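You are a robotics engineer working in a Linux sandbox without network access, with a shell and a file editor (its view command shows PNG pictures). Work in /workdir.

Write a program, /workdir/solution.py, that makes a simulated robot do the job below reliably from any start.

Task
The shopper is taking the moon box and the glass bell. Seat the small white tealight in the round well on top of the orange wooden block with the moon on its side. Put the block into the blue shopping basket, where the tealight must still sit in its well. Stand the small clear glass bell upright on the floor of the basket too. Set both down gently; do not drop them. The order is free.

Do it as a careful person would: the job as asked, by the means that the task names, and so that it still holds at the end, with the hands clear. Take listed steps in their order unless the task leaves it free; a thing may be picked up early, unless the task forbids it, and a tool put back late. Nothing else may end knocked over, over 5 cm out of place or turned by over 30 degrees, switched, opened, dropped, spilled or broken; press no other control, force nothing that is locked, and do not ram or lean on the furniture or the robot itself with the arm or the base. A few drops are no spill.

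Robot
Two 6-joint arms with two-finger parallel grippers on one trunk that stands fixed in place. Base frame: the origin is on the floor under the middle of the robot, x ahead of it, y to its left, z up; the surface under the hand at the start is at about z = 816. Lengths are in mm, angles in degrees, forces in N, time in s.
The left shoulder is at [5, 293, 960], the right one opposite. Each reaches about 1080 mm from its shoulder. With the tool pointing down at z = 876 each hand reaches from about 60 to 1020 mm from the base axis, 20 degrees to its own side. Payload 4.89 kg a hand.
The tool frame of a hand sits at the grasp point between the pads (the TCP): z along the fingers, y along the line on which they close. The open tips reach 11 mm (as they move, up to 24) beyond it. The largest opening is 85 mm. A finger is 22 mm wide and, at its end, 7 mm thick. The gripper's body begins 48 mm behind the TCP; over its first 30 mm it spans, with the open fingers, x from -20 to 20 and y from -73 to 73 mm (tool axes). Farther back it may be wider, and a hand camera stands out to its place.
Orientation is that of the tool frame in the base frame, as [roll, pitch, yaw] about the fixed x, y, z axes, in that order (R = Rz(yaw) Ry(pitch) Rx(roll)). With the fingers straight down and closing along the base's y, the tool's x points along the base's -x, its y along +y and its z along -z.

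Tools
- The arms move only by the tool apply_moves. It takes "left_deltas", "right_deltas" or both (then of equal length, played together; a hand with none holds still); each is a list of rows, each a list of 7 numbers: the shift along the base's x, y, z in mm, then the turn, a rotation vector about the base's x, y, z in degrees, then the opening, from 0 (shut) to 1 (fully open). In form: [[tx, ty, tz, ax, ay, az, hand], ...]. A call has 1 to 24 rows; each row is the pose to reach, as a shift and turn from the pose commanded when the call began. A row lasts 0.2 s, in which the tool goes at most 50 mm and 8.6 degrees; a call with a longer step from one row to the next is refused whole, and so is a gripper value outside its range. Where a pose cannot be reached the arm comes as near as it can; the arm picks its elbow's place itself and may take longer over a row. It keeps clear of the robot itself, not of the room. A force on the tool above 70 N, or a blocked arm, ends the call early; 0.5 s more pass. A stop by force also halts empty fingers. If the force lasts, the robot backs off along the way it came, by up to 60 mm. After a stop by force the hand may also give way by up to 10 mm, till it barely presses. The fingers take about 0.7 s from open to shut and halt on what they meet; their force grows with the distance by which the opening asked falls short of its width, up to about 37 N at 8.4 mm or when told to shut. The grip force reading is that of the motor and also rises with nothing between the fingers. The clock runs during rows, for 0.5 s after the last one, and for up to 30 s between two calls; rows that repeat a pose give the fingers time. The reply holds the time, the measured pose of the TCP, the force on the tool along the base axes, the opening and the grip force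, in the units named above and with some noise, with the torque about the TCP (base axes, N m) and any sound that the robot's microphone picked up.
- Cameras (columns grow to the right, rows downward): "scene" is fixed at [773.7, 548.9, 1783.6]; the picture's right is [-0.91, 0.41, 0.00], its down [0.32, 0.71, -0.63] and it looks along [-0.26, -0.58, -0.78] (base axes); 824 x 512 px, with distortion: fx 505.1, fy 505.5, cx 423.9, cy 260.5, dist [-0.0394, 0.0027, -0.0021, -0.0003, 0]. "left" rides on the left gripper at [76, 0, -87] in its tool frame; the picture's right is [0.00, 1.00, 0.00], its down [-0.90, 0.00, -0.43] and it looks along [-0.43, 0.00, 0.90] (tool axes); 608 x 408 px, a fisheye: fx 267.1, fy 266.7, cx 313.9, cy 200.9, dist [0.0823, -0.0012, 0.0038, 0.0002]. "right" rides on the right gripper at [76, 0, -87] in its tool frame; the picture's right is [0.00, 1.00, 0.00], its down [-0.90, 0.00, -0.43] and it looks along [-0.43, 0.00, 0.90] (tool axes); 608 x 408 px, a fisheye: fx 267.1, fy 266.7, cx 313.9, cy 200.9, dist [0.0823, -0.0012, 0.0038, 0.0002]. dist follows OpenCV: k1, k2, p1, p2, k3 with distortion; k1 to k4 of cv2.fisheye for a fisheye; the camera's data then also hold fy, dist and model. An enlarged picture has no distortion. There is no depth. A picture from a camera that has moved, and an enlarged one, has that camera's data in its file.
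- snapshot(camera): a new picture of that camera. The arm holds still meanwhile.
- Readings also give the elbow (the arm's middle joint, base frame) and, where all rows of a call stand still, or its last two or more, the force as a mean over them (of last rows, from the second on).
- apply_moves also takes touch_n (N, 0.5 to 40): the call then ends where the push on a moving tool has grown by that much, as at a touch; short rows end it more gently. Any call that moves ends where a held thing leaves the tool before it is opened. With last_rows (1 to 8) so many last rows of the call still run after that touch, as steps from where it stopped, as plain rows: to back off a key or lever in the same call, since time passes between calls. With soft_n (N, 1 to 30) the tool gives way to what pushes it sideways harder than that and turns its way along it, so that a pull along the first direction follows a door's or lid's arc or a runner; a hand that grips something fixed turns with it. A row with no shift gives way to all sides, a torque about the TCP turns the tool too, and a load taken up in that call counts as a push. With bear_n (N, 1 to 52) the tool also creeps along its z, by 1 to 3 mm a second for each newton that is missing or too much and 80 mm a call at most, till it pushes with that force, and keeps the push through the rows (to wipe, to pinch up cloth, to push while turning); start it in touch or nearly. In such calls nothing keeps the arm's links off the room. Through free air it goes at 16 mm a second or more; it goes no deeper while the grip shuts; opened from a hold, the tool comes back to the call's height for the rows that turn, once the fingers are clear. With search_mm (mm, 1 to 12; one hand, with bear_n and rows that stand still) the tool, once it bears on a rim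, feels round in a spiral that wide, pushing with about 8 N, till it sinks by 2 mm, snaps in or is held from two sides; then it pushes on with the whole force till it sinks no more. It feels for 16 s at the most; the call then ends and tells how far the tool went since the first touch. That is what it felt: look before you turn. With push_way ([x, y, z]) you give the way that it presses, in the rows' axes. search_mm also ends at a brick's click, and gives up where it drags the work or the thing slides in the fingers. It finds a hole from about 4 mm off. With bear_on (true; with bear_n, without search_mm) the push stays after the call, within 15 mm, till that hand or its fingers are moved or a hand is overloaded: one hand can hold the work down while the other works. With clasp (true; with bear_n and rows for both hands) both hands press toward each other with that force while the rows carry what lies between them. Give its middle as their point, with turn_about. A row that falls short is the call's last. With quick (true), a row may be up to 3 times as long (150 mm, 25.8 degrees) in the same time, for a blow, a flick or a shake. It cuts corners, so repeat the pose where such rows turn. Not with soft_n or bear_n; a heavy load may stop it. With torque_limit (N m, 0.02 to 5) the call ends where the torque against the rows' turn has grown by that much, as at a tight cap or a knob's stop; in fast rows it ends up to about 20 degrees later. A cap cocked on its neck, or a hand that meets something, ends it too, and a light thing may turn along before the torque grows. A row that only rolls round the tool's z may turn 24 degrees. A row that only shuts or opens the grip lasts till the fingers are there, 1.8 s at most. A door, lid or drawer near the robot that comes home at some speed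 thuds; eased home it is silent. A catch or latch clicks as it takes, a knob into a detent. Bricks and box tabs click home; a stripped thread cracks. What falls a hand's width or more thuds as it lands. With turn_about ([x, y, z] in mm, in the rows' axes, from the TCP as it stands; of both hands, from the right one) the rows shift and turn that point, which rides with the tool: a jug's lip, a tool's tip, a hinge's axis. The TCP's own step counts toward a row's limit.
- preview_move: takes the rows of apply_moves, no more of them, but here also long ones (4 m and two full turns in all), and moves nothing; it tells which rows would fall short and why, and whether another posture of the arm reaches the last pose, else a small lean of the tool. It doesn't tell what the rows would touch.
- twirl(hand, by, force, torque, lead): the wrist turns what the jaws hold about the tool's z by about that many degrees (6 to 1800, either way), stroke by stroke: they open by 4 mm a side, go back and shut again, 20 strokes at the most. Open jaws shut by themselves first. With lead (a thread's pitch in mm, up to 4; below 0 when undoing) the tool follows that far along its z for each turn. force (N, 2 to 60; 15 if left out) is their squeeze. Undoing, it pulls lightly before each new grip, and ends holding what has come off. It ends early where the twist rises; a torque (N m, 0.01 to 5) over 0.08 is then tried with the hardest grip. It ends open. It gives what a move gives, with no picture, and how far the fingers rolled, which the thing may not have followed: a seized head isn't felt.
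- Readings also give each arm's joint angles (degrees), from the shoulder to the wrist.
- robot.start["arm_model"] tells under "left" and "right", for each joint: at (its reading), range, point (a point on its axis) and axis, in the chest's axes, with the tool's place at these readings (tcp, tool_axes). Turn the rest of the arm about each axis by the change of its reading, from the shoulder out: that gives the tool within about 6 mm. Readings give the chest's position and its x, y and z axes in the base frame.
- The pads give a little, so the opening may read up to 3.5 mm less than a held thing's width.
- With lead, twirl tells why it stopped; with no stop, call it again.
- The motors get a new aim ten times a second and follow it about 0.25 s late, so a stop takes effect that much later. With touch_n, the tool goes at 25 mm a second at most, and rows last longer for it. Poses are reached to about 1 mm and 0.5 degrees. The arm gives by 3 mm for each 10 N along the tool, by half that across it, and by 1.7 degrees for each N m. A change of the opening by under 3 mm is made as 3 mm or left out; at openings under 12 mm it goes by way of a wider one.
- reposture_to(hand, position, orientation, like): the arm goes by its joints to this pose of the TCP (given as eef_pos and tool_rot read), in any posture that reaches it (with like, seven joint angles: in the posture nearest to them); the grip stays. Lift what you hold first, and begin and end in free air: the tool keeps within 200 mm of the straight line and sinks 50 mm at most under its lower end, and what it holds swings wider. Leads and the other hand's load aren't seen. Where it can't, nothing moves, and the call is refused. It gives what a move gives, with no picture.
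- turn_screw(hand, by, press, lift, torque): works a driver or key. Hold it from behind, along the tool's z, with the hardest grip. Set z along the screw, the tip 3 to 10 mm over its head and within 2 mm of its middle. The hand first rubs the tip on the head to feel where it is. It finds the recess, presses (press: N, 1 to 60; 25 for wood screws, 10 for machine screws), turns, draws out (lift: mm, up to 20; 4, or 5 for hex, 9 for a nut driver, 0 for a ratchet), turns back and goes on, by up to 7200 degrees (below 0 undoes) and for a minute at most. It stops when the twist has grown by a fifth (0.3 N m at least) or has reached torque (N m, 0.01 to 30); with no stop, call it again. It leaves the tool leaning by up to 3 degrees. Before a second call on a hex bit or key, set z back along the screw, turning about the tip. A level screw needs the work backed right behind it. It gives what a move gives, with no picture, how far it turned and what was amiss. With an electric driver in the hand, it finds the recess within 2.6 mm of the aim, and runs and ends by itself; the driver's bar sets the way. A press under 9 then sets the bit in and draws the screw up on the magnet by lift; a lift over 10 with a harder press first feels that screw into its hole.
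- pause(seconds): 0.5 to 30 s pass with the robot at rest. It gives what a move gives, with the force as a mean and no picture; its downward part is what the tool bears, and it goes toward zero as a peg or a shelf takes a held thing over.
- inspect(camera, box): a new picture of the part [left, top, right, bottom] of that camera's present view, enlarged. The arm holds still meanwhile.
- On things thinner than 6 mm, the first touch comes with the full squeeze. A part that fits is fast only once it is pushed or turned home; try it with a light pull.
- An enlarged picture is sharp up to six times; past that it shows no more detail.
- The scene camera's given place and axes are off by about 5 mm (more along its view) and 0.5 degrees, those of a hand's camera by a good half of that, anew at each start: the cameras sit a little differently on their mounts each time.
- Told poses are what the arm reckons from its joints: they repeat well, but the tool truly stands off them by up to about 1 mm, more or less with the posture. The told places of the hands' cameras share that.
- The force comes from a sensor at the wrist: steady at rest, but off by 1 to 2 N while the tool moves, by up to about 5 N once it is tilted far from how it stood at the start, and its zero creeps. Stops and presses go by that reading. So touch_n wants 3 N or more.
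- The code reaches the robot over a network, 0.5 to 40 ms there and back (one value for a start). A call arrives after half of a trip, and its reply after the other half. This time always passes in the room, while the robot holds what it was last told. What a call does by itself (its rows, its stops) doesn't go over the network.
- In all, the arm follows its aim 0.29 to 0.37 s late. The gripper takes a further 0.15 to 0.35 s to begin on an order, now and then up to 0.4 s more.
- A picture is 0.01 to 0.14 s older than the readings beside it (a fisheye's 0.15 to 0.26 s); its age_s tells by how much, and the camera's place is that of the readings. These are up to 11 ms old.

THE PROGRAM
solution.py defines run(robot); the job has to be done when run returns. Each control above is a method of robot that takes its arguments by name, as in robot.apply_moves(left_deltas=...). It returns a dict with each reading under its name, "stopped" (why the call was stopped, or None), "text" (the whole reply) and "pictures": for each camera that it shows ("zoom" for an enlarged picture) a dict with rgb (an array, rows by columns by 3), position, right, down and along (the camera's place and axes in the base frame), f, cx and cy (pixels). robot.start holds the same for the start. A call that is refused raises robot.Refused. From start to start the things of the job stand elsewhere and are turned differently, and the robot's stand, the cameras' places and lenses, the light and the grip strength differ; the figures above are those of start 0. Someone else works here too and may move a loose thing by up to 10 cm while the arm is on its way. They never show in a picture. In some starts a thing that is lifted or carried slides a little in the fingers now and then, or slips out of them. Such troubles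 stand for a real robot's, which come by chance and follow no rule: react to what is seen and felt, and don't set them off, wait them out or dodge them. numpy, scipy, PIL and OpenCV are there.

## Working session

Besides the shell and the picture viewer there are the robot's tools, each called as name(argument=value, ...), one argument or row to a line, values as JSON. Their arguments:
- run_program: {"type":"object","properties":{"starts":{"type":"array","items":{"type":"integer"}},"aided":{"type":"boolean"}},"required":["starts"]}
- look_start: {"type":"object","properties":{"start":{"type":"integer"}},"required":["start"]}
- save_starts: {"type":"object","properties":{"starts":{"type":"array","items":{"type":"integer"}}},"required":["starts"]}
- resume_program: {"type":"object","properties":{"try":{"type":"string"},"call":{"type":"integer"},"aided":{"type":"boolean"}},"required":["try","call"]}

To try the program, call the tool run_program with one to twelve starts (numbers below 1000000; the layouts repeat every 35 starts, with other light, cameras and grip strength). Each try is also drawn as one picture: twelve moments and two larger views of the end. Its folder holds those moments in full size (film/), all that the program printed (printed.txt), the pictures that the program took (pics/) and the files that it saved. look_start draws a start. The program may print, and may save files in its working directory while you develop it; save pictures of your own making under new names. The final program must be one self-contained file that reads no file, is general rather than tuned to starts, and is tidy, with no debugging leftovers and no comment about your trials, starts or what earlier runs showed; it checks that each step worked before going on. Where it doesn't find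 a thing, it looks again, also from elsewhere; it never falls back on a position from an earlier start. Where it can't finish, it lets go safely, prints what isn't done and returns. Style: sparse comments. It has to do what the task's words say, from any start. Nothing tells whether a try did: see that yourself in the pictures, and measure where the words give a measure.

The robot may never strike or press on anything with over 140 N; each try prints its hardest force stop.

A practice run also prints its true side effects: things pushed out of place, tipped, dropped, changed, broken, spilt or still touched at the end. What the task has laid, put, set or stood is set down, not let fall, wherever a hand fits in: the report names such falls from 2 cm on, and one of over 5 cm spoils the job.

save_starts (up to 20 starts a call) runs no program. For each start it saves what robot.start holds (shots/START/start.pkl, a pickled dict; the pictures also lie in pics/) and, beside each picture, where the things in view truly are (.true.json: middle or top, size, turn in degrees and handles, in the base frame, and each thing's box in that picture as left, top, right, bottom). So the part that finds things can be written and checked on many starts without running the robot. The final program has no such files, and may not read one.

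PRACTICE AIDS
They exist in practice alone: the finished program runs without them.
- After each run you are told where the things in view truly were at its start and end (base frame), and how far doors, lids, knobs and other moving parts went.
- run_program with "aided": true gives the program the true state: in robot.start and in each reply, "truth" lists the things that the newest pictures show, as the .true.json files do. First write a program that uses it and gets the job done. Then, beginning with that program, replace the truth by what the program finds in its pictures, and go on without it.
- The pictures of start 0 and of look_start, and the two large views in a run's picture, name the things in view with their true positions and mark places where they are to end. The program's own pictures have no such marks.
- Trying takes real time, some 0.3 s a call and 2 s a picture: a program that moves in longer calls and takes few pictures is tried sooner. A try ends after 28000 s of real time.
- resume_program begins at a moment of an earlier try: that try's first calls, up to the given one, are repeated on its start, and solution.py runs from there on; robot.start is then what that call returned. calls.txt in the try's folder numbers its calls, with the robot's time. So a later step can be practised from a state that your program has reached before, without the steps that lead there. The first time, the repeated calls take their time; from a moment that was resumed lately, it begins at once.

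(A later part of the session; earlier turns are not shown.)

```bash
cd /workdir; cat dev/p3.py; cat dev/shim.py
```

```text
class Thing:
    def __init__(self, name, shape, height, width, grip_height, grip_width, wide):
        self.name, self.shape, self.height, self.width = name, shape, height, width
        self.grip_height, self.grip_width, self.wide = grip_height, grip_width, wide
        self.corner = 3.0 if shape is BLOCK else width / 2
        self.radius = self.corner + (width / 2 - self.corner) * np.sqrt(2)
        self.place = None  # (x, y, yaw, z of its foot) where it was last seen
        self.done = False

    @property
    def top(self):
        return at(self.place, self.place[3] + self.height)


class Job:
    def __init__(self, robot):
        self.robot, self.readings = robot, dict(robot.start)
        self.basket = self.basket_from_afar = None
        self.left, self.right = Arm(self, 'left'), Arm(self, 'right')
        self.light = Thing('tealight', LIGHT, LIGHT_HEIGHT, 2 * LIGHT_RADIUS, 3.0, 2 * LIGHT_RADIUS, 54.0)
        self.block = Thing('moon box', BLOCK, BLOCK_HEIGHT, BLOCK_SIDE, 60.0, BLOCK_SIDE, FULL_GAP)
        self.bell = Thing('glass bell', BELL, BELL_HEIGHT, 2 * BELL_RADIUS, 65.0, STEM_WIDTH, 50.0)
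        self.things = (self.light, self.block, self.bell)

    def note(self, reply):
        self.readings.update(reply)
        return reply.get('stopped')

    def floor_at(self, xy):
        return TABLE + (BASKET_FLOOR if self.basket is not None and in_basket(self.basket, xy) else 0.0)

    def lost(self, thing, near):
        thing.place, thing.done = np.array([near[0], near[1], 0.0, self.floor_at(near)]), False

    def use(self, arm):
        """Get the other arm out of this one's way."""
        other = self.right if arm is self.left else self.left
        if np.linalg.norm(other.pose.p - other.rest.p) > 30:
            other.travel(other.rest)
        return arm

    # Looking

    def scene_view(self):
        return View(self.robot.snapshot(camera='scene')['pictures']['scene'])

    def find_basket(self, views=()):
        views = list(views)
        arm = self.use(self.right)
        for xy in ((560, -300), (700, -330), (480, -120), (600, -520)):
            rough, _ = fit_basket(views)
            arm.travel(arm.pulled_in(Pose(at(xy if rough is None else rough[:2] - (30, 0), 1330), 0.0)))
            views.append(arm.look())
            basket, agreement = fit_basket(views)
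            if agreement > 0.55:
                self.basket = basket
                arm.travel(arm.rest)
                self.basket_from_afar, _ = fit_basket([self.scene_view()], basket)
                return
        raise Trouble('the basket is not in sight')

    def follow_basket(self, arm):
        """Check from the hand and from afar that the basket stands where it stood; tells whether it does."""
        view, old = arm.look(), self.basket
        near, agreement = fit_basket([view], old)
        if near is not None and agreement > 0.6 and dist(near, old) < 15 and abs(near[2] - old[2]) < 5:
            if self.basket_from_afar is None:
                return True
            afar, agreement = fit_basket([self.scene_view()], self.basket_from_afar)
            if agreement < 0.5 or dist(afar, self.basket_from_afar) < 20:
                return True
        views = []
        for spin in (-45, 45):
            arm.travel(arm.pulled_in(Pose(at(old, 1300), arm.heading(old) + spin, arm.load.tilt if arm.load else 0.0)))
            views.append(arm.look())
        basket, agreement = fit_basket(views)
        if agreement < 0.55:
            raise Trouble('the basket is not in sight')
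        self.basket, self.basket_from_afar = basket, None
        return dist(basket, old) < 12 and abs(wrap(basket[2] - old[2], 180)) < 5

    def candidates(self, view, thing, centre, half):
        """Fits of the thing within half of centre, best first."""
        if thing is self.block:
            fits = block_candidates(view, self.floor_at(centre))
        else:
            rough = disc_candidates(view, thing.shape, centre, half)[:25]
            fits = [fit(view, thing.shape, (*place[:3], self.floor_at(place))) for _, place in rough]
        fits = [f for f in fits if f.support > 0.4 and np.abs(f.place[:2] - centre[:2]).max() < half + 20]
        return sorted(fits, key=lambda f: -f.support)

    def overview(self, arm):
        """Pictures of the counter from one high stand after the other."""
        stands = {'left': [(700, 220, 1200, 0), (520, 30, 1200, 0), (760, 420, 1150, -90), (720, 100, 1150, 70),
                           (480, 300, 1200, -120), (640, -60, 1220, -140)],
                  'right': [(500, -60, 1230, 0), (420, -260, 1250, -60), (600, 80, 1180, 120), (720, -100, 1200, -60)]}
        for x, y, z, yaw in stands[arm.name]:
            self.use(arm).travel(arm.pulled_in(Pose(np.array([x, y, z], float), yaw)))
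            yield arm.look()

    def survey(self):
        pictures = self.robot.start['pictures']
        views = [View(pictures[arm.name], arm) for arm in (self.left, self.right) if arm.name in pictures]
        self.find_basket(views)
        for view in itertools.islice(self.overview(self.left), 2):
            views.append(view)
        for thing in self.things:
            fits = [f for view in views for f in self.candidates(view, thing, view.position + (120, 0, 0), 460)[:1]]
            best = max(fits, key=lambda f: f.support, default=None)
            if best and best.support > 0.65:
                thing.place = best.place

    def watcher(self, place):
        return self.right if in_basket(self.basket, place) or place[1] < -150 else self.left

    def sight(self, arm, thing, guess, spin=None, height=None):
        """Look at a guessed place from close by; the thing's fit if it is anywhere near."""
        top = at(guess, guess[3] + thing.height)
        view = self.use(arm).look_at(top, height or CLUTTER_TOP + 35 - TABLE - thing.height, spin)
        fits = [fit(view, thing.shape, guess)]
        if fits[0].support < 0.8:
            fits += self.candidates(view, thing, guess, 170)
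        best = max(fits, key=lambda f: f.support)
        return best if best.support > 0.62 else None

    def search(self, thing):
        """Guesses at the thing's place: where it was last seen, around there, then all over the counter."""
        if thing.place is not None:
            last = thing.place
            yield last
            arm = self.watcher(last)
            for spin in (-90, 90, 0):
                view = self.use(arm).look_at(at(last, last[3]), 300, spin)
                yield from (f.place for f in self.candidates(view, thing, last, 260)[:2] if f.support > 0.55)
        for arm in (self.left, self.right):
            for view in self.overview(arm):
                yield from (f.place for f in self.candidates(view, thing, view.position + (120, 0, 0), 460)[:2])

    def locate(self, thing, arm=None):
        """Find the thing and see it at the same place from two sides."""
        for guess in self.search(thing):
            watcher = arm if arm and dist(guess, arm.base) < 960 else self.watcher(guess)
            spin = np.clip(watcher.pose.yaw - watcher.heading(watcher.pose.p), -110, 110)
            if thing is self.block and not watcher.calibrated:
                spins = np.array([110, 0, -110]) * np.sign(spin or 1)
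            else:
                spins = (spin, spin - 100 * np.sign(spin or 1))
            agreeing = []
            for spin in itertools.islice(itertools.cycle(spins), 7):
                try:
                    seen = self.sight(watcher, thing, guess, spin)
                except OutOfReach:
                    seen = None
                if seen is None:
                    break
                if agreeing and dist(seen.place, guess) > (4 if watcher.calibrated else 18):
                    agreeing = []
                agreeing.append(seen)
                guess = seen.place
                if len(agreeing) == len(spins) and self.accept(watcher, thing, agreeing):
                    return
        raise Trouble(f'the {thing.name} is not in sight')

    def accept(self, arm, thing, fits):
        if thing is self.block and not arm.calibrated:
            arm.mount[:] = calibrate([fits])
            fits[:] = [fit(f.edges.view, BLOCK, fits[-1].place) for f in fits]
            if max(dist(f.place, fits[0].place) for f in fits) > 1.5 or np.abs(arm.mount[:3]).max() > 14:
                arm.mount[:] = 0
                fits.clear()
                return False
            arm.calibrated = True
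        thing.place = np.r_[np.mean([f.place[:2] for f in fits], axis=0), fits[-1].place[2:]]
        return True

    def still_there(self, arm, thing, support=0.45):
        """One more picture from where the hand is; refines the thing's place unless it has been moved."""
        view = arm.look()
        seen = fit(view, thing.shape, thing.place, 5)
        if seen.support > support * seen.edges.share + 0.12 and dist(seen.place, thing.place) < 5:
            return seen
        return None

    # Planning

    def obstacles(self, arm, thing):
        """Points on whatever stands around the thing."""
        views = [v for v in arm.views if dist(v.position, thing.place) < 260 and v.position[2] > TABLE + 200][-3:]
        if in_basket(self.basket, thing.place):
            views = []
        points = [clutter(views, thing.place, thing.place if thing is self.block else None), [(0, 0, 0)]]
        points[0] = points[0][np.linalg.norm(points[0][:, :2] - thing.place[:2], axis=1) > thing.width / 2 + 5]
        for other in self.things:
            if other is not thing and other.place is not None and dist(other.place, thing.place) > 25:
                size = (other.width / 2,) * 2 + (other.corner,)
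                body = rounded([(*size, z) for z in np.linspace(0, other.height, 8)])
                points.append(placed(np.vstack([body, (body + np.roll(body, 1, 0)) / 2]), other.place))
        return cKDTree(np.vstack(points))

    def best_pose(self, arm, point, ahead, yaws, tilts, gap, obstacles):
        """The pose with its tool axis through point, ahead mm beyond the TCP, that keeps best clear."""
        best = (-np.inf, None)
        for tilt in tilts:
            if best[0] > 45 - 1.2 * abs(tilt):
                break
            for yaw in yaws:
                pose = Pose(point - ahead * tool_axes(yaw, tilt)[:, 2], yaw, tilt)
                room = min(arm.room(raised(pose, dz), gap) for dz in (0, 55))
                if room < 6:
                    continue
                balls = np.vstack([arm.hand(raised(pose, dz), gap)[:len(hand_balls(0))] for dz in (0, 25, 50)])
                clear = (obstacles.query(balls[:, :3])[0] - balls[:, 3]).min()
                score = min(room, 25) + min(clear, 20) + 2 * min(clear - 4, 0) - 1.2 * abs(tilt)
                score -= 0.01 * abs(yaw - arm.heading(point)) + 0.01 * abs(yaw - arm.pose.yaw)
                best = max(best, (score, pose), key=lambda option: option[0])
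        return best[1]

    def plan_grip(self, arm, thing, max_tilt):
        heading = arm.heading(thing.place)
        if thing is self.block:
            yaws = heading + wrap(thing.place[2] + np.arange(4) * 90 - heading)
        else:
            yaws = heading + np.arange(-150, 151, 15)
        tilts = [t for t in (0, -4, 4, -8, 8, -14, 14, -20, 20, -28, 28, -36, 36) if abs(t) <= max_tilt]
        ahead = tip_reach(thing.grip_width) - 2 if thing is self.light else 0.0
        point = at(thing.place, thing.place[3] + thing.grip_height)
        return self.best_pose(arm, point, ahead, yaws, tilts, thing.wide, self.obstacles(arm, thing))

    def free_spot(self, arm, thing, takers):
        """A bare piece of the counter from which the given arms can take the thing upright."""
        places = grid((600, 60), TABLE, 330, 6.0)
        bare = np.zeros(places.shape[:2], bool)
        for stand in ((610, 90, 1200), (480, -20, 1200), (680, 230, 1180)):
            arm.travel(arm.pulled_in(Pose(np.array(stand, float), arm.heading(stand))))
            bare |= bare_counter(arm.look(), places)
            free = bare.copy()
            for other in self.things:
                if other.place is not None:
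                    free &= np.linalg.norm(places[..., :2] - other.place[:2], axis=-1) > other.radius + 5
            space = 6.0 * ndimage.distance_transform_edt(np.pad(free, 1))[1:-1, 1:-1] - thing.radius
            rim = basket_distance(self.basket, (places + UP * 220).reshape(-1, 3)).reshape(space.shape)
            far = np.max([np.linalg.norm(places[..., :2] - a.base[:2], axis=-1) for a in (arm, *takers)], axis=0)
            score = np.minimum(space, 55) + 0.3 * np.minimum(rim, 150) - 0.3 * np.maximum(far - 760, 0)
            score -= 0.02 * np.linalg.norm(places[..., :2] - thing.place[:2], axis=-1)
            score[(space < 20) | (rim < 85) | (far > 850)] = -np.inf
            best = np.unravel_index(score.argmax(), score.shape)
            if np.isfinite(score[best]) and not in_basket(self.basket, places[best]):
                return places[best]
        raise Trouble(f'there is no free spot for the {thing.name}')

    # Handling

    def take(self, arm, thing, max_tilt, by_the_rim=False):
        """Grip the located thing and lift it a little."""
        grip = self.plan_grip(arm, thing, max_tilt)
        if grip is None:
            raise OutOfReach(f'the {arm.name} hand cannot get at the {thing.name}')
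        arm.set_gap(thing.wide)
        over = thing.height - thing.grip_height + (0 if thing is self.light else tip_reach(thing.wide))
        arm.travel(raised(grip, over + 28) if arm.room(raised(grip, over + 28)) > 0 else raised(grip, 55))
        seen = self.still_there(arm, thing)
        if seen is None:
            raise Trouble(f'the {thing.name} is no longer where it was')
        if thing is self.block:
            grip = Pose(grip.p + at(seen.place - thing.place, 0), grip.yaw + seen.place[2] - thing.place[2], grip.tilt)
            thing.place = seen.place
        arm.settle(raised(grip, over + 8))
        if thing is self.light:
            # The counter itself tells how high to grip.
            touched = arm.feel(raised(grip, -14), 3.0)
            sunk = grip.p[2] - arm.pose.p[2]
            if not touched or sunk < -6:
                raise Trouble('the fingers did not come down beside the tealight')
            lift = tip_reach(thing.grip_width) - tip_reach(arm.gap) + (LIGHT_HEIGHT - 4.8 if by_the_rim else 2.0)
            foot = thing.place[3] + arm.pose.p[2] - (thing.place[3] + self.tips_below(arm.pose, arm.gap))
            grip = raised(grip, lift - sunk)
            arm.settle(grip)
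        else:
            foot = thing.place[3]
            if arm.feel(grip, 5.0) and arm.pose.p[2] > grip.p[2] + 3:
                raise Trouble(f'the fingers met something on the way down to the {thing.name}')
            if self.still_there(arm, thing) is None:
                raise Trouble(f'the {thing.name} is no longer where it was')
        arm.set_gap(0)
        if not thing.grip_width - 3.5 < arm.gap < thing.grip_width + 3:
            arm.set_gap(thing.wide)
            raise Trouble(f'the fingers did not close on the {thing.name}')
        arm.load = Load(thing, arm.pose.p[2] - foot, grip.tilt, arm.gap, grip)
        arm.move(raised(grip, 20), step=8.0)
        return grip

    @staticmethod
    def tips_below(pose, gap):
        tilt = np.radians(abs(pose.tilt))
        return tip_reach(gap) * np.cos(tilt) + 11 * np.sin(tilt)

    def carried_to(self, arm, point, yaw):
        """The pose in which the load's foot stands on point."""
        load = arm.load
        offset = (load.thing.place[:2] - load.origin.p[:2]) @ turn(load.origin.yaw - yaw)[:2, :2]
        return Pose(at(point[:2] - offset, point[2] + load.hang), yaw, load.tilt)

    def set_down(self, arm, pose):
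        """From over the pose, lower the load till it stands, let go and rise clear of it."""
        thing = arm.load.thing
        for _ in range(2):
            if arm.pose.p[2] > pose.p[2] + 20:
                arm.feel(raised(pose, 16), 5.0)
        if arm.pose.p[2] > pose.p[2] + 20:
            raise Trouble(f'something is in the way of the {thing.name}')
        for _ in range(2):
            touched = arm.feel(raised(pose, -8), 1.5)
            if arm.pose.p[2] < pose.p[2] + 4:
                break
        if not touched or arm.pose.p[2] > pose.p[2] + 14:
            raise Trouble(f'the {thing.name} did not come to stand')
        load, arm.load = arm.load, None
        spin = pose.yaw - load.origin.yaw
        xy = pose.p[:2] + (thing.place[:2] - load.origin.p[:2]) @ turn(-spin)[:2, :2]
        thing.place = np.array([*xy, thing.place[2] + spin, self.floor_at(xy)])
        arm.set_gap(thing.wide)
        arm.move(arm.pulled_in(raised(pose, 50)), step=10.0)

    def put_on_counter(self, arm, spot):
        heading = arm.heading(spot)
        spin = arm.load.origin.yaw - arm.heading(arm.load.origin.p)
        poses = [self.carried_to(arm, spot, heading + s) for s in sorted(range(-150, 151, 15), key=lambda s: abs(s - spin))]
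        pose = next((p for p in poses if min(arm.room(p), arm.room(raised(p, 100))) > 15), None)
        if pose is None:
            raise OutOfReach(f'the {arm.name} hand cannot put the {arm.load.thing.name} down there')
        arm.travel(raised(pose, 100))
        self.set_down(arm, pose)

    def bring_within_reach(self, thing, takers, max_tilt):
        """Locate the thing; if one of the takers could not grip it nearly upright, move it to a better spot."""
        self.locate(thing, takers[0])
        if all(self.within_reach(arm, thing, max_tilt) for arm in takers):
            return
        arms = sorted((self.left, self.right), key=lambda a: dist(thing.place, a.base) - 60 * a.calibrated)
        arm = next((a for a in arms if self.plan_grip(a, thing, 36)), None)
        if arm is None:
            raise OutOfReach(f'no hand can get at the {thing.name}')
        spot = self.free_spot(self.use(arm), thing, takers)
        self.locate(thing, arm)
        self.take(arm, thing, 36)
        self.put_on_counter(arm, spot)
        self.locate(thing, takers[0])

    def within_reach(self, arm, thing, max_tilt):
        return dist(thing.place, arm.base) < 960 and self.plan_grip(arm, thing, max_tilt) is not None

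    def plan_seating(self, arm, tilt):
        point = at(self.block.place, self.block.place[3] + BLOCK_HEIGHT)
        yaws = arm.heading(point) + np.arange(-150, 151, 15)
        return self.best_pose(arm, point, tip_reach(38), yaws, [tilt], 46.0, self.obstacles(arm, self.block))

    def seat_light(self):
        light, block = self.light, self.block
        self.locate(block)
        arm = self.watcher(block.place)
        if self.light_seen_in_well(arm):
            light.done = True
            return
        if not in_basket(self.basket, block.place) and not all(
                self.within_reach(a, block, tilt) for a, tilt in ((arm, 0), (self.right, 4))):
            self.bring_within_reach(block, (self.left, self.right), 0)
            arm = self.left
        self.bring_within_reach(light, (arm,), 4)
        self.take(arm, light, 4, by_the_rim=True)
        for attempt in range(6):
            if self.lower_into_well(arm):
                break
        else:
            raise Trouble('the tealight does not go into the well')
        arm.load = None
        arm.set_gap(46)
        light.place = block.place + (0, 0, 0, BLOCK_HEIGHT - WELL_DEPTH)
        arm.move(arm.pulled_in(raised(arm.pose, 30)), step=10.0)
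        arm.set_gap(FULL_GAP)
        self.sight(arm, block, block.place)
        light.done = bool(light_in_well(arm.views[-1], block.place))
        if not light.done:
            light.place[3] = self.floor_at(light.place)

    def light_seen_in_well(self, arm):
        answers = (light_in_well(view, self.block.place) for view in arm.views[:-3:-1])
        return next((answer for answer in answers if answer is not None), False)

    def lower_into_well(self, arm):
        """Bring the held tealight into the well till the finger tips rest on the block."""
        block = self.block
        for spin in (None, -90, 90, 0):
            view = arm.look_at(block.top + at(turn(arm.pose.yaw)[:2, 0] * 0, 0), 120, spin)
            fits = [fit(view, BLOCK, block.place)]
            if fits[0].support < 0.6:
                fits += self.candidates(view, block, block.place, 250)
            seen = max(fits, key=lambda f: f.support)
            if seen.support > 0.45:
                break
        else:
            raise Trouble('the moon box is not in sight')
        moved, block.place = dist(seen.place, block.place) > 4, seen.place
        if moved:
            return False
        seat = self.plan_seating(arm, arm.load.tilt)
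        if seat is None:
            raise OutOfReach('the well is out of reach')
        top = block.place[3] + BLOCK_HEIGHT
        pose = self.carried_to(arm, at(block.place, top), seat.yaw)
        arm.travel(raised(pose, 36))
        seen = self.still_there(arm, block)
        if seen is None:
            return False
        block.place = seen.place
        pose = self.carried_to(arm, at(block.place, top), seat.yaw)
        arm.settle(raised(pose, 6))
        touched = arm.feel(raised(pose, -18), 1.5)
        if touched and pose.p[2] - arm.pose.p[2] > 4 and self.still_there(arm, block, 0.3):
            return True
        arm.move(raised(pose, 30), step=8.0)
        return False

    def plan_packing(self, arm, thing):
        """The pose in which the load stands on the basket's floor, well away from what is there already."""
        along, across, _ = turn(self.basket[2]).T
        others = [t.place for t in (self.block, self.bell)
                  if t is not thing and t.place is not None and in_basket(self.basket, t.place)]
        best = (-np.inf, None)
        for u, v in itertools.product((-65, 65, -90, 90, -35, 35), (0, -25, 25)):
            point = at(self.basket, TABLE + BASKET_FLOOR) + u * along + v * across
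            apart = min([dist(point, other) for other in others], default=130 + 0.02 * dist(point, thing.place))
            heading = arm.heading(point)
            for yaw in heading + wrap(self.basket[2] + np.arange(4) * 90 - heading):
                pose = self.carried_to(arm, point, yaw)
                room = min(arm.room(raised(pose, dz), thing.wide) for dz in (-8, 100, 190, 275))
                score = min(room, 22) + 0.5 * min(apart, 135) - 0.1 * abs(abs(u) - 65) - 0.1 * abs(v)
                score -= 0.02 * abs(yaw - arm.pose.yaw)
                if room > 4 and apart > 95:
                    best = max(best, (score, pose), key=lambda option: option[0])
        if best[1] is None:
            raise OutOfReach(f'there is no room in the basket for the {thing.name}')
        return best[1]

    def pack(self, thing):
        arm = self.right
        self.bring_within_reach(thing, (arm,), 8)
        if thing is self.block and not self.light_seen_in_well(arm):
            self.light.done = False
            self.lost(self.light, thing.place)
            return
        self.take(arm, thing, 8)
        for _ in range(4):
            pose = self.plan_packing(arm, thing)
            arm.travel(raised(pose, BASKET_HEIGHT + 25))
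            if self.follow_basket(arm):
                break
        else:
            raise Trouble('the basket does not stay in place')
        arm.travel(raised(pose, BASKET_HEIGHT + 10))
        self.set_down(arm, pose)
        arm.set_gap(FULL_GAP)
        thing.done = self.stands_in_basket(thing)

    def stands_in_basket(self, thing):
        for spin in (None, 0, 90, -90):
            seen = self.sight(self.right, thing, thing.place, spin)
            if seen and in_basket(self.basket, seen.place):
                thing.place = seen.place
                if thing is self.block:
                    self.light.done = self.light_seen_in_well(self.right)
                    self.light.place = seen.place + (0, 0, 0, (BLOCK_HEIGHT - WELL_DEPTH) * self.light.done)
                return True
        return False

    def recover(self):
        """Set down what is held where it came from, and bring the hands up out of the way."""
        for arm in (self.left, self.right):
            if arm.load:
                origin = arm.load.origin
                arm.travel(arm.pulled_in(raised(origin, 55)))
                self.set_down(arm, origin)
            elif arm.opening == 0:
                arm.set_gap(50)
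            if arm.pose.p[2] < CLUTTER_TOP + 25:
                arm.move(arm.pulled_in(arm.pose._replace(p=at(arm.pose.p, CLUTTER_TOP + 30))), step=15.0)
            if arm.opening < 1 and arm.room(arm.pose, FULL_GAP) > 5:
                arm.set_gap(FULL_GAP)

    def step(self):
        """Do the next part of the job; tells whether all of it is done and checked."""
        if self.basket is None:
            self.survey()
        elif not self.light.done:
            self.seat_light()
        elif not self.block.done:
            self.pack(self.block)
        elif not self.bell.done:
            self.pack(self.bell)
        else:
            self.block.done = self.stands_in_basket(self.block)
            return all(thing.done for thing in self.things)
        return False

    def run(self):
        troubles = 0
        for _ in range(30):
            try:
                if troubles:
                    self.recover()
                if self.step():
                    break
            except (Trouble, self.robot.Refused) as trouble:
                print(f'Trying again: {trouble}.')
                troubles += 1
                if troubles > 12:
                    break
        for finish in (self.recover, lambda: self.use(self.left), lambda: self.use(self.right)):
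            try:
                finish()
            except (Trouble, self.robot.Refused) as trouble:
                print(f'While leaving: {trouble}.')
        parts = ('the tealight is not in the well', 'the moon box is not in the basket', 'the bell is not in the basket')
        missing = [part for part, thing in zip(parts, self.things) if not thing.done]
        print('Not done: ' + '; '.join(missing) + '.' if missing else 'Done.')


def run(robot):
    Job(robot).run()


# ---- development only
import pickle, builtins, time as _time
_f = open('out.txt', 'w'); _log = []; _J = [None]; _T = {}
def _say(*a): builtins.print('%6.1f' % (_J[0].readings['time'] if _J[0] else 0), *a, file=_f, flush=True)
def print(*a): _say('PRINT', *a); builtins.print(*a)
def _fmt(x):
    if isinstance(x, (Thing, Arm)): return x.name
    if isinstance(x, Fit): return 'Fit%s %.2f/%.2f' % (np.round(x.place, 1).tolist(), x.support, x.edges.share)
    if isinstance(x, Pose): return 'Pose%s %.0f %.0f' % (np.round(x.p, 1).tolist(), x.yaw, x.tilt)
    if isinstance(x, np.ndarray): return str(np.round(x, 1).tolist())
    if isinstance(x, (list, tuple)): return '[' + ' '.join(_fmt(y) for y in x[:3]) + ']'
    if isinstance(x, View): return 'view%d' % getattr(x, 'n', -1)
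    if isinstance(x, float): return '%.2f' % x
    return str(x)[:60]
def _trace(cls, name, extra=None):
    f = getattr(cls, name) if cls else globals()[name]
    def g(*a, **k):
        r = f(*a, **k)
        _say(name, *[_fmt(x) for x in a if not isinstance(x, Job)], '->', _fmt(r), extra(*a) if extra else '')
        return r
    setattr(cls, name, g) if cls else globals().__setitem__(name, g)
for _n in ('sight', 'still_there', 'plan_grip', 'free_spot', 'take', 'set_down', 'plan_packing', 'follow_basket', 'lower_into_well', 'stands_in_basket', 'candidates', 'plan_seating'):
    _trace(Job, _n)
_trace(Job, 'accept', lambda j, a, t, f: _fmt(a.mount) + _fmt(t.place))
_trace(Arm, 'feel', lambda a, *r: _fmt(a.pose)); _trace(Arm, 'set_gap', lambda a, g: a.gap)
for _n in ('fit_basket', 'light_in_well'): _trace(None, _n)
_look = Arm.look
def _look2(a):
    v = _look(a); v.n = len(_log); c = dict(a.robot._lastpic); c['png'] = cv2.imencode('.png', c.pop('rgb'))[1]
    _log.append(dict(tag='', arm=a.name, cam=c, truth=dict(_T), pose=tuple(a.pose), gap=a.gap, t=a.job.readings['time'], mount=a.mount.copy(), load=a.load and a.load.thing.name))
    _say('look', a.name, v.n, _fmt(a.pose)); return v
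Arm.look = _look2
class _Spy:
    def __init__(s, r): s._r = r
    def __getattr__(s, n):
        f = getattr(s._r, n)
        if n in ('start', 'Refused'): return f
        def g(**k):
            r = f(**k)
            if n == 'snapshot': s._lastpic = r['pictures'][k['camera']]
            if r.get('stopped') and 'as much as was asked' not in r['stopped']: _say('STOP', r['stopped'])
            for key in r:
                if 'sound' in key or 'hear' in key: _say('SOUND', key, r[key])
            for t in r.get('truth', []):
                o = _T.get(t['name']); _T[t['name']] = t
                if t['name'] in ('tealight', 'moon box', 'glass bell', 'shopping basket') and o and (o['centre'], o['tilt']) != (t['centre'], t['tilt']):
                    _say('  truth', t['name'], t['centre'], t['yaw'], 'tilt', t['tilt'], r.get('left_eef_pos'), r.get('right_eef_pos'))
            return r
        return g
def run(robot):
    j = _J[0] = Job(_Spy(robot))
    try: j.run()
    finally: pickle.dump(_log, open('log.pkl', 'wb')); _say('cpu', _time.process_time())
```

```bash
cd /workdir; ls runs; ls runs/008_start0; cat runs/008_start0/out.txt | cut -c1-220
```

```text
003_start0
004_start0
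005_start0
006_start0
006_start1
007_start13
007_start14
007_start19
007_start2
007_start22
007_start3
007_start4
007_start5
007_start6
007_start7
007_start8
007_start9
008_start0
008_start1
calls.txt
film
film.png
log.pkl
out.txt
pics
printed.txt
solution.py
   2.3 fit_basket [view-1 view-1] -> [[656.9, -316.8, 121.2] 0.82] 
   4.9 look right 0 Pose[626.6, -317.1, 1329.8] 0 0
   4.9 fit_basket [view-1 view-1 view0] -> [[657.0, -322.8, 120.9] 0.89] 
   7.8 fit_basket [view-1] [657.0, -322.8, 120.9] -> [[659.5, -324.8, 120.7] 0.93] 
  11.8 look left 1 Pose[700.1, 219.8, 1200.3] 0 0
  14.9 look left 2 Pose[520.6, 30.1, 1198.8] 0 0
  14.9 candidates view-1 tealight [403.0, 143.9, 1400.1] 460 -> [Fit[556.1, 153.3, 0.0, 816.0] 1.00/1.00 Fit[191.7, 112.3, 0.0, 816.0] 0.62/1.00 Fit[805.3, 312.1, 0.0, 816.0] 0.46/1.00] 
  14.9 candidates view-1 tealight [381.5, -191.2, 1388.8] 460 -> [Fit[555.3, 147.4, 0.0, 816.0] 1.00/1.00 Fit[400.8, -570.4, 0.0, 816.0] 0.41/1.00] 
  14.9 candidates view1 tealight [743.2, 219.2, 1286.5] 460 -> [Fit[558.1, 152.5, 0.0, 816.0] 1.00/1.00 Fit[1132.9, 384.8, 0.0, 816.0] 0.50/1.00 Fit[991.9, 183.3, 0.0, 816.0] 0.49/1.00] 
  14.9 candidates view2 tealight [563.9, 29.3, 1284.9] 460 -> [Fit[557.8, 152.8, 0.0, 816.0] 1.00/1.00 Fit[828.1, 120.7, 0.0, 816.0] 0.47/1.00 Fit[446.5, -337.5, 0.0, 816.0] 0.43/1.00] 
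  14.9 candidates view-1 moon box [403.0, 143.9, 1400.1] 460 -> [Fit[778.4, 181.8, 46.4, 816.0] 0.94/1.00 Fit[778.4, 181.9, 46.3, 816.0] 0.94/1.00] 
  14.9 candidates view-1 moon box [381.5, -191.2, 1388.8] 460 -> [] 
  14.9 candidates view1 moon box [743.2, 219.2, 1286.5] 460 -> [Fit[781.6, 181.8, -42.7, 816.0] 0.82/1.00 Fit[781.5, 181.8, 47.3, 816.0] 0.82/1.00 Fit[781.5, 181.7, 47.3, 816.0] 0.81/1.00] 
  14.9 candidates view2 moon box [563.9, 29.3, 1284.9] 460 -> [Fit[780.4, 181.3, 46.4, 816.0] 0.63/0.63 Fit[780.3, 181.3, 46.3, 816.0] 0.63/0.63] 
  14.9 candidates view-1 glass bell [403.0, 143.9, 1400.1] 460 -> [Fit[483.0, 72.7, 0.0, 816.0] 0.97/1.00 Fit[558.9, 151.9, 0.0, 816.0] 0.95/1.00] 
  14.9 candidates view-1 glass bell [381.5, -191.2, 1388.8] 460 -> [Fit[482.2, 66.1, 0.0, 816.0] 1.00/1.00 Fit[805.4, -161.0, 0.0, 816.0] 0.73/1.00 Fit[791.5, -134.7, 0.0, 816.0] 0.71/1.00] 
  14.9 candidates view1 glass bell [743.2, 219.2, 1286.5] 460 -> [Fit[557.4, 149.8, 0.0, 816.0] 0.86/1.00 Fit[1007.5, -238.7, 0.0, 816.0] 0.53/1.00 Fit[943.0, 186.6, 0.0, 816.0] 0.51/1.00] 
  14.9 candidates view2 glass bell [563.9, 29.3, 1284.9] 460 -> [Fit[560.1, 153.1, 0.0, 816.0] 1.00/1.00 Fit[484.7, 71.1, 0.0, 816.0] 0.93/1.00 Fit[721.4, -274.9, 0.0, 820.0] 0.47/1.00] 
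  27.7 look left 3 Pose[778.8, 181.6, 963.5] 102 0
  27.7 sight left moon box [778.4, 181.8, 46.4, 816.0] 110.00 -> Fit[781.9, 179.2, 47.6, 816.0] 0.97/1.00 
  31.5 look left 4 Pose[781.7, 179.3, 963.1] -8 -0
  31.5 sight left moon box [781.9, 179.2, 47.6, 816.0] 0.00 -> Fit[783.5, 181.0, 46.9, 816.0] 0.93/1.00 
  35.2 look left 5 Pose[783.3, 181.5, 963.1] -118 -0
  35.2 sight left moon box [783.5, 181.0, 46.9, 816.0] -110.00 -> Fit[784.1, 176.1, 46.8, 816.0] 1.00/1.00 
  35.2 accept left moon box [] -> False [0.0, 0.0, 0.0, 0.0, 0.0, 0.0][778.4, 181.8, 46.4, 816.0]
  42.8 look left 6 Pose[784.0, 176.3, 962.8] 102 0
  42.8 sight left moon box [784.1, 176.1, 46.8, 816.0] 110.00 -> Fit[779.5, 178.4, 47.8, 816.0] 0.98/1.00 
  46.5 look left 7 Pose[779.4, 178.3, 963.1] -9 0
  46.5 sight left moon box [779.5, 178.4, 47.8, 816.0] 0.00 -> Fit[783.1, 180.9, 46.9, 816.0] 0.97/1.00 
  50.3 look left 8 Pose[783.0, 180.9, 963.3] -118 0
  50.3 sight left moon box [783.1, 180.9, 46.9, 816.0] -110.00 -> Fit[784.1, 176.3, 46.4, 816.0] 1.00/1.00 
  50.3 accept left moon box [Fit[782.2, 178.3, 47.7, 816.0] 0.98/1.00 Fit[782.0, 178.4, 46.8, 816.0] 0.95/1.00 Fit[782.0, 178.2, 46.3, 816.0] 1.00/1.00] -> True [-2.8, -1.0, -0.6, -0.1, 0.0, 0.0][782.1, 178.3, 46.3, 816.
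  50.3 light_in_well view8 [782.1, 178.3, 46.3, 816.0] -> False 
  50.3 plan_grip left moon box 0 -> Pose[782.1, 178.3, 876.0] -44 0 
  50.3 plan_grip right moon box 4 -> None 
  51.5 look left 9 Pose[782.8, 178.3, 962.6] -118 0
  51.5 sight left moon box [782.1, 178.3, 46.3, 816.0] -110.00 -> Fit[781.6, 177.9, 47.1, 816.0] 1.00/1.00 
  55.0 look left 10 Pose[781.2, 177.7, 963.4] -18 -0
  55.0 sight left moon box [781.6, 177.9, 47.1, 816.0] -10.00 -> Fit[782.2, 177.9, 47.3, 816.0] 0.99/1.00 
  55.0 accept left moon box [Fit[781.6, 177.9, 47.1, 816.0] 1.00/1.00 Fit[782.2, 177.9, 47.3, 816.0] 0.99/1.00] -> True [-2.8, -1.0, -0.6, -0.1, 0.0, 0.0][781.9, 177.9, 47.3, 816.0]
  55.0 plan_grip left moon box 0 -> Pose[781.9, 177.9, 876.0] -43 0 
  55.0 plan_grip right moon box 0 -> None 
  55.0 plan_grip left moon box 36 -> Pose[781.9, 177.9, 876.0] -43 0 
  57.6 look left 11 Pose[609.9, 90.1, 1199.8] -19 -0
  57.6 free_spot left moon box [left right] -> [648.0, 60.0, 816.0] 
  59.9 look left 12 Pose[782.7, 178.0, 963.1] -9 0
  59.9 sight left moon box [781.9, 177.9, 47.3, 816.0] 0.08 -> Fit[783.3, 178.9, 47.2, 816.0] 0.96/1.00 
  63.5 look left 13 Pose[782.8, 179.1, 963.0] -108 -0
  63.5 sight left moon box [783.3, 178.9, 47.2, 816.0] -99.92 -> Fit[782.0, 178.2, 46.7, 816.0] 1.00/1.00 
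  63.5 accept left moon box [Fit[783.3, 178.9, 47.2, 816.0] 0.96/1.00 Fit[782.0, 178.2, 46.7, 816.0] 1.00/1.00] -> True [-2.8, -1.0, -0.6, -0.1, 0.0, 0.0][782.7, 178.6, 46.7, 816.0]
  63.5 plan_grip left moon box 36 -> Pose[782.7, 178.6, 876.0] -43 0 
  64.7 set_gap left 85.00 -> None 85.2
  67.3 look left 14 Pose[782.6, 178.9, 933.3] -43 -0
  67.3 still_there left moon box -> Fit[782.3, 178.1, 47.0, 816.0] 1.00/1.00 
  71.6 feel left Pose[782.3, 178.1, 876.0] -43 0 5.00 -> False Pose[781.3, 178.0, 876.9] -43 -0
  71.6 look left 15 Pose[781.3, 178.0, 876.9] -43 -0
  71.6 still_there left moon box -> Fit[783.1, 177.4, 47.1, 816.0] 0.60/0.60 
  71.6   truth moon box [782.0, 178.0, 855.0] -133.0 tilt 0 [781.4, 178.2, 877.2] [330.5, -449.9, 1280.0]
  73.8 set_gap left 0 -> None 80.1
  73.8   truth moon box [782.0, 178.0, 873.0] -133.0 tilt 1 [782.3, 177.8, 894.8] [330.8, -449.9, 1280.0]
  75.0 take left moon box 36 -> Pose[782.3, 178.1, 876.0] -43 0 
  75.0   truth moon box [648.0, 60.0, 956.0] -140.0 tilt 0 [647.8, 59.7, 978.0] [330.6, -449.9, 1280.0]
  77.9   truth moon box [649.0, 60.0, 871.0] -140.0 tilt 0 [648.6, 59.7, 893.5] [330.7, -449.9, 1280.0]
  82.0 feel left Pose[648.0, 60.0, 893.2] -50 0 5.00 -> False Pose[648.6, 59.7, 893.5] -50 0
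  82.0   truth moon box [648.0, 61.0, 856.0] -140.0 tilt 1 [648.1, 60.5, 877.7] [330.7, -449.9, 1280.0]
  85.3 feel left Pose[648.0, 60.0, 869.2] -50 0 1.50 -> True Pose[648.1, 60.5, 877.7] -50 0
  85.3   truth moon box [648.0, 61.0, 855.0] -140.0 tilt 0 [648.1, 60.5, 877.7] [330.6, -449.9, 1280.0]
  86.7 set_gap left 85.00 -> None 85.2
  88.4 set_down left Pose[648.0, 60.0, 877.2] -50 0 -> None 
  89.5 look left 16 Pose[648.3, 60.1, 962.6] -50 -0
  89.5 sight left moon box [648.0, 60.0, 39.7, 816.0] -29.62 -> Fit[648.1, 59.6, 39.6, 816.0] 1.00/1.00 
  93.1 look left 17 Pose[648.0, 59.5, 962.9] 50 -0
  93.1 sight left moon box [648.1, 59.6, 39.6, 816.0] 70.38 -> Fit[647.3, 60.0, 40.1, 816.0] 1.00/1.00 
  93.1 accept left moon box [Fit[648.1, 59.6, 39.6, 816.0] 1.00/1.00 Fit[647.3, 60.0, 40.1, 816.0] 1.00/1.00] -> True [-2.8, -1.0, -0.6, -0.1, 0.0, 0.0][647.7, 59.8, 40.1, 816.0]
  94.6 look left 18 Pose[555.8, 153.6, 963.2] 56 0
  94.6 sight left tealight [556.1, 153.3, 0.0, 816.0] 70.49 -> Fit[557.3, 151.9, 0.0, 816.0] 0.97/1.00 
  98.2 look left 19 Pose[557.6, 152.1, 963.0] -44 0
  98.2 sight left tealight [557.3, 151.9, 0.0, 816.0] -29.51 -> Fit[559.1, 150.7, 0.0, 816.0] 1.00/1.00 
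  98.2 accept left tealight [Fit[557.3, 151.9, 0.0, 816.0] 0.97/1.00 Fit[559.1, 150.7, 0.0, 816.0] 1.00/1.00] -> True [-2.8, -1.0, -0.6, -0.1, 0.0, 0.0][558.2, 151.3, 0.0, 816.0]
  98.2 plan_grip left tealight 4 -> Pose[558.2, 151.3, 840.4] -30 0 
  98.2 plan_grip left tealight 4 -> Pose[558.2, 151.3, 840.4] -30 0 
  99.9 set_gap left 54.00 -> None 54.4
 101.6 look left 20 Pose[558.9, 150.3, 881.6] -29 -0
 101.6 still_there left tealight -> Fit[559.0, 150.6, 0.0, 816.0] 1.00/1.00 
 106.3 feel left Pose[558.2, 151.3, 826.4] -30 0 3.00 -> True Pose[558.5, 151.0, 836.6] -30 0
 109.7 set_gap left 0 -> None 38.1
 109.7   truth tealight [560.0, 151.0, 844.0] -88.0 tilt 0 [558.2, 151.4, 870.6] [330.7, -449.9, 1280.0]
 110.9 take left tealight 4 -> Pose[558.2, 151.3, 850.6] -30 0 
 110.9   truth tealight [649.0, 59.0, 987.0] -93.0 tilt 0 [647.4, 59.2, 1013.9] [330.6, -450.1, 1280.0]
 113.4   truth tealight [649.0, 58.0, 987.0] -93.0 tilt 0 None None
 113.4 look left 21 Pose[647.4, 59.2, 1013.9] -35 -0
 113.4 plan_seating left 0 -> Pose[649.4, 58.5, 917.4] -35 0 
 113.4   truth tealight [651.0, 59.0, 938.0] -93.0 tilt 0 [649.8, 59.4, 965.3] [330.5, -449.9, 1280.0]
 114.7 look left 22 Pose[649.8, 59.4, 965.3] -36 -0
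 114.7 still_there left moon box -> Fit[648.1, 59.6, 39.6, 816.0] 0.61/0.61 
 114.7   truth tealight [649.0, 59.0, 908.0] -93.0 tilt 0 [647.8, 59.5, 935.1] [330.7, -449.9, 1280.0]
 116.1   truth tealight [649.0, 58.0, 890.0] -93.0 tilt 0 [647.9, 59.1, 917.3] [330.6, -449.9, 1280.0]
 119.8 feel left Pose[648.1, 59.6, 911.0] -35 0 1.50 -> True Pose[647.9, 59.1, 917.3] -35 0
 119.8 look left 23 Pose[647.9, 59.1, 917.3] -35 0
 119.8 still_there left moon box 0.30 -> Fit[648.3, 59.9, 39.6, 816.0] 0.62/0.62 
 119.8 lower_into_well left -> True 
 119.8   truth tealight [649.0, 58.0, 872.0] -98.0 tilt 0 [647.9, 59.1, 917.3] [330.6, -449.9, 1280.0]
 121.3 set_gap left 46 -> None 46.4
 124.2 set_gap left 85.00 -> None 85.2
 125.1 look left 24 Pose[647.7, 59.6, 962.6] -35 -0
 125.1 sight left moon box [648.1, 59.6, 39.6, 816.0] -> Fit[648.4, 59.8, 39.7, 816.0] 1.00/1.00 
 125.1 light_in_well view24 [648.1, 59.6, 39.6, 816.0] -> True 
 133.7 look right 25 Pose[647.9, 59.6, 963.4] 139 -0
 133.7 sight right moon box [648.1, 59.6, 39.6, 816.0] 110.00 -> Fit[650.0, 57.3, 39.5, 816.0] 0.97/1.00 
 137.6 look right 26 Pose[649.8, 57.3, 963.1] 29 0
 137.6 sight right moon box [650.0, 57.3, 39.5, 816.0] 0.00 -> Fit[646.3, 59.4, 38.7, 816.0] 0.98/1.00 
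 141.3 look right 27 Pose[646.6, 59.6, 962.7] -81 0
 141.3 sight right moon box [646.3, 59.4, 38.7, 816.0] -110.00 -> Fit[648.5, 62.5, 38.7, 816.0] 1.00/1.00 
 141.3 accept right moon box [Fit[648.6, 59.5, 39.5, 816.0] 0.99/1.00 Fit[648.9, 60.1, 38.7, 816.0] 1.00/1.00 Fit[648.3, 59.9, 38.6, 816.0] 1.00/1.00] -> True [-1.0, 2.0, -3.7, -0.1, 0.1, 0.0][648.6, 59.8, 38.6, 816.0]
 141.3 plan_grip right moon box 8 -> Pose[648.6, 59.8, 876.0] -51 0 
 141.3 light_in_well view27 [648.6, 59.8, 38.6, 816.0] -> True 
 141.3 plan_grip right moon box 8 -> Pose[648.6, 59.8, 876.0] -51 0 
 142.8 set_gap right 85.00 -> None 85.2
 144.5 look right 28 Pose[648.9, 59.4, 933.3] -51 -0
 144.5 still_there right moon box -> Fit[648.4, 59.4, 39.4, 816.0] 1.00/1.00 
 147.9 feel right Pose[648.4, 59.4, 876.0] -51 0 5.00 -> False Pose[648.1, 59.5, 876.2] -51 -0
 147.9 look right 29 Pose[648.1, 59.5, 876.2] -51 -0
 147.9 still_there right moon box -> Fit[648.7, 59.0, 39.5, 816.0] 0.45/0.45 
 147.9   truth tealight [648.0, 58.0, 872.0] -98.0 tilt 0 [330.2, 449.7, 1279.9] [648.2, 59.5, 876.1]
 147.9   truth moon box [648.0, 60.0, 855.0] -141.0 tilt 0 [330.2, 449.7, 1279.9] [648.2, 59.5, 876.1]
 150.1 set_gap right 0 -> None 80.1
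 150.1   truth tealight [649.0, 58.0, 892.0] -98.0 tilt 0 [330.2, 449.7, 1279.8] [648.7, 59.2, 895.6]
 150.1   truth moon box [648.0, 60.0, 874.0] -141.0 tilt 0 [330.2, 449.7, 1279.8] [648.7, 59.2, 895.6]
 151.3 take right moon box 8 -> Pose[648.4, 59.4, 876.0] -51 0 
 151.3 plan_packing right moon box -> Pose[690.3, -378.6, 880.1] -59 0 
 151.3   truth tealight [682.0, -293.0, 1165.0] -104.0 tilt 1 [330.3, 449.5, 1279.9] [682.1, -291.2, 1169.1]
 151.3   truth moon box [682.0, -290.0, 1148.0] -147.0 tilt 1 [330.3, 449.5, 1279.9] [682.1, -291.2, 1169.1]
 156.5   truth tealight [690.0, -380.0, 1141.0] -106.0 tilt 1 [330.3, 449.5, 1279.9] [690.0, -378.4, 1144.9]
 156.5   truth moon box [689.0, -378.0, 1124.0] -149.0 tilt 1 [330.3, 449.5, 1279.9] [690.0, -378.4, 1144.9]
 158.0 look right 30 Pose[690.0, -378.4, 1144.9] -59 -0
 158.0 fit_basket [view30] [657.0, -322.8, 120.9] -> [[656.2, -322.4, 121.1] 0.93] 
 158.0   truth moon box [690.0, -378.0, 1123.0] -149.0 tilt 1 None None
 158.0 fit_basket [view-1] [659.5, -324.8, 120.7] -> [[659.9, -325.0, 120.5] 0.85] 
 158.0 follow_basket right -> True 
 158.0   truth tealight [691.0, -380.0, 1126.0] -106.0 tilt 0 [330.1, 449.6, 1279.9] [690.6, -378.3, 1130.0]
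 158.0   truth moon box [690.0, -378.0, 1109.0] -149.0 tilt 0 [330.1, 449.6, 1279.9] [690.6, -378.3, 1130.0]
 159.4   truth tealight [691.0, -380.0, 1016.0] -106.0 tilt 0 [330.3, 449.6, 1279.9] [690.7, -378.2, 1020.2]
 159.4   truth moon box [690.0, -378.0, 999.0] -149.0 tilt 0 [330.3, 449.6, 1279.9] [690.7, -378.2, 1020.2]
 164.4   truth tealight [690.0, -380.0, 906.0] -106.0 tilt 1 [330.3, 449.6, 1279.9] [690.0, -378.8, 910.4]
 164.4   truth moon box [689.0, -378.0, 889.0] -149.0 tilt 1 [330.3, 449.6, 1279.9] [690.0, -378.8, 910.4]
 169.6   truth tealight [690.0, -381.0, 892.0] -106.0 tilt 0 [330.2, 449.6, 1279.9] [690.3, -378.8, 896.6]
 169.6   truth moon box [690.0, -378.0, 875.0] -149.0 tilt 0 [330.2, 449.6, 1279.9] [690.3, -378.8, 896.6]
 170.9 feel right Pose[690.3, -378.6, 896.1] -59 0 5.00 -> False Pose[690.3, -378.8, 896.6] -59 -0
 170.9   truth tealight [691.0, -380.0, 876.0] -106.0 tilt 0 [330.2, 449.6, 1279.9] [690.9, -378.5, 880.2]
 170.9   truth moon box [690.0, -378.0, 859.0] -149.0 tilt 0 [330.2, 449.6, 1279.9] [690.9, -378.5, 880.2]
 174.3 feel right Pose[690.3, -378.6, 872.1] -59 0 1.50 -> True Pose[690.9, -378.5, 880.2] -59 -0
 175.6 set_gap right 85.00 -> None 85.2
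 177.3 set_down right Pose[690.3, -378.6, 880.1] -59 0 -> None 
 178.3 set_gap right 85.00 -> None 85.2
 179.4 look right 31 Pose[689.8, -378.4, 967.0] -60 0
 179.4 sight right moon box [690.3, -378.6, 30.9, 820.0] None -> Fit[690.3, -379.3, 30.7, 820.0] 1.00/1.00 
 179.4 light_in_well view31 [690.3, -379.3, 30.7, 820.0] -> True 
 179.4 stands_in_basket moon box -> True 
 184.3 look right 32 Pose[482.6, 66.3, 963.0] -14 -0
 184.3 sight right glass bell [482.2, 66.1, 0.0, 816.0] -51.04 -> Fit[485.9, 69.7, 0.0, 816.0] 0.91/1.00 
 187.8 look right 33 Pose[485.4, 69.5, 963.0] 86 0
 187.8 sight right glass bell [485.9, 69.7, 0.0, 816.0] 48.96 -> Fit[487.4, 68.5, 0.0, 816.0] 0.97/1.00 
 187.8 accept right glass bell [Fit[485.9, 69.7, 0.0, 816.0] 0.91/1.00 Fit[487.4, 68.5, 0.0, 816.0] 0.97/1.00] -> True [-1.0, 2.0, -3.7, -0.1, 0.1, 0.0][486.6, 69.1, 0.0, 816.0]
 187.8 plan_grip right glass bell 8 -> Pose[486.6, 69.1, 881.0] 37 0 
 187.8 plan_grip right glass bell 8 -> Pose[486.6, 69.1, 881.0] 37 0 
 190.2 set_gap right 50.00 -> None 50.3
 192.4 look right 34 Pose[487.5, 68.8, 938.1] 37 0
 192.4 still_there right glass bell -> Fit[486.5, 68.4, 0.0, 816.0] 0.78/1.00 
 195.8 feel right Pose[486.6, 69.1, 881.0] 37 0 5.00 -> False Pose[486.6, 69.1, 881.2] 37 0
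 195.8 look right 35 Pose[486.6, 69.1, 881.2] 37 0
 195.8 still_there right glass bell -> Fit[486.5, 68.7, 0.0, 816.0] 0.84/1.00 
 195.8   truth glass bell [488.0, 70.0, 852.0] -42.0 tilt 0 [330.2, 449.7, 1279.9] [486.8, 69.0, 881.2]
 197.8 set_gap right 0 -> None 7.7
 197.8   truth glass bell [487.0, 70.0, 872.0] -42.0 tilt 0 [330.2, 449.7, 1279.9] [486.1, 69.1, 900.5]
 199.1 take right glass bell 8 -> Pose[486.6, 69.1, 881.0] 37 0 
 199.1 plan_packing right glass bell -> Pose[602.2, -279.8, 885.2] 121 0 
 199.1   truth glass bell [602.0, -279.0, 1125.0] 42.0 tilt 0 [330.2, 449.6, 1279.9] [602.7, -279.8, 1153.8]
 204.2   truth glass bell [601.0, -278.0, 1122.0] 42.0 tilt 0 [330.2, 449.7, 1279.8] [601.8, -279.2, 1150.3]
 205.1   truth glass bell [601.0, -278.0, 1121.0] 42.0 tilt 0 None None
 205.1 look right 36 Pose[601.8, -279.2, 1150.3] 121 -0
 205.1 fit_basket [view36] [657.0, -322.8, 120.9] -> [[655.4, -323.3, 121.6] 0.96] 
 205.1   truth glass bell [601.0, -278.0, 1122.0] 42.0 tilt 0 None None
 205.1 fit_basket [view-1] [659.5, -324.8, 120.7] -> [[659.6, -325.8, 120.7] 0.94] 
 205.1 follow_basket right -> True 
 205.1   truth glass bell [601.0, -280.0, 1106.0] 42.0 tilt 0 [330.2, 449.6, 1279.9] [602.0, -280.3, 1134.8]
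 206.4   truth glass bell [602.0, -279.0, 997.0] 43.0 tilt 0 [330.1, 449.7, 1279.9] [602.4, -279.7, 1025.9]
 211.4   truth glass bell [602.0, -279.0, 887.0] 43.0 tilt 0 [330.2, 449.7, 1279.9] [602.2, -280.0, 915.9]
 216.5   truth glass bell [602.0, -279.0, 873.0] 43.0 tilt 0 [330.2, 449.7, 1279.9] [602.3, -280.1, 901.5]
 217.8 feel right Pose[602.2, -279.8, 901.2] 121 0 5.00 -> False Pose[602.3, -280.1, 901.5] 121 -0
 217.8   truth glass bell [601.0, -279.0, 857.0] 43.0 tilt 0 [330.2, 449.7, 1279.9] [601.5, -280.1, 885.4]
 221.0 feel right Pose[602.2, -279.8, 877.2] 121 0 1.50 -> True Pose[601.5, -280.1, 885.4] 121 0
 221.0   truth glass bell [601.0, -279.0, 856.0] 43.0 tilt 0 [330.2, 449.7, 1279.9] [601.5, -280.1, 885.4]
 222.6 set_gap right 50.00 -> None 50.0
 224.3 set_down right Pose[602.2, -279.8, 885.2] 121 0 -> None 
 226.0 set_gap right 85.00 -> None 84.8
 227.1 look right 37 Pose[602.1, -279.1, 967.0] 121 -0
 227.1 sight right glass bell [602.2, -279.8, 83.9, 820.0] None -> Fit[601.7, -280.1, 83.9, 820.0] 0.86/1.00 
 227.1 stands_in_basket glass bell -> True 
 228.8 look right 38 Pose[690.7, -380.3, 966.8] 112 -0
 228.8 sight right moon box [690.3, -379.3, 30.7, 820.0] None -> Fit[690.7, -377.8, 30.7, 820.0] 1.00/1.00 
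 228.8 light_in_well view38 [690.7, -377.8, 30.7, 820.0] -> True 
 228.8 stands_in_basket moon box -> True 
 232.9 PRINT Done.
 232.9 cpu 16.491080708
```

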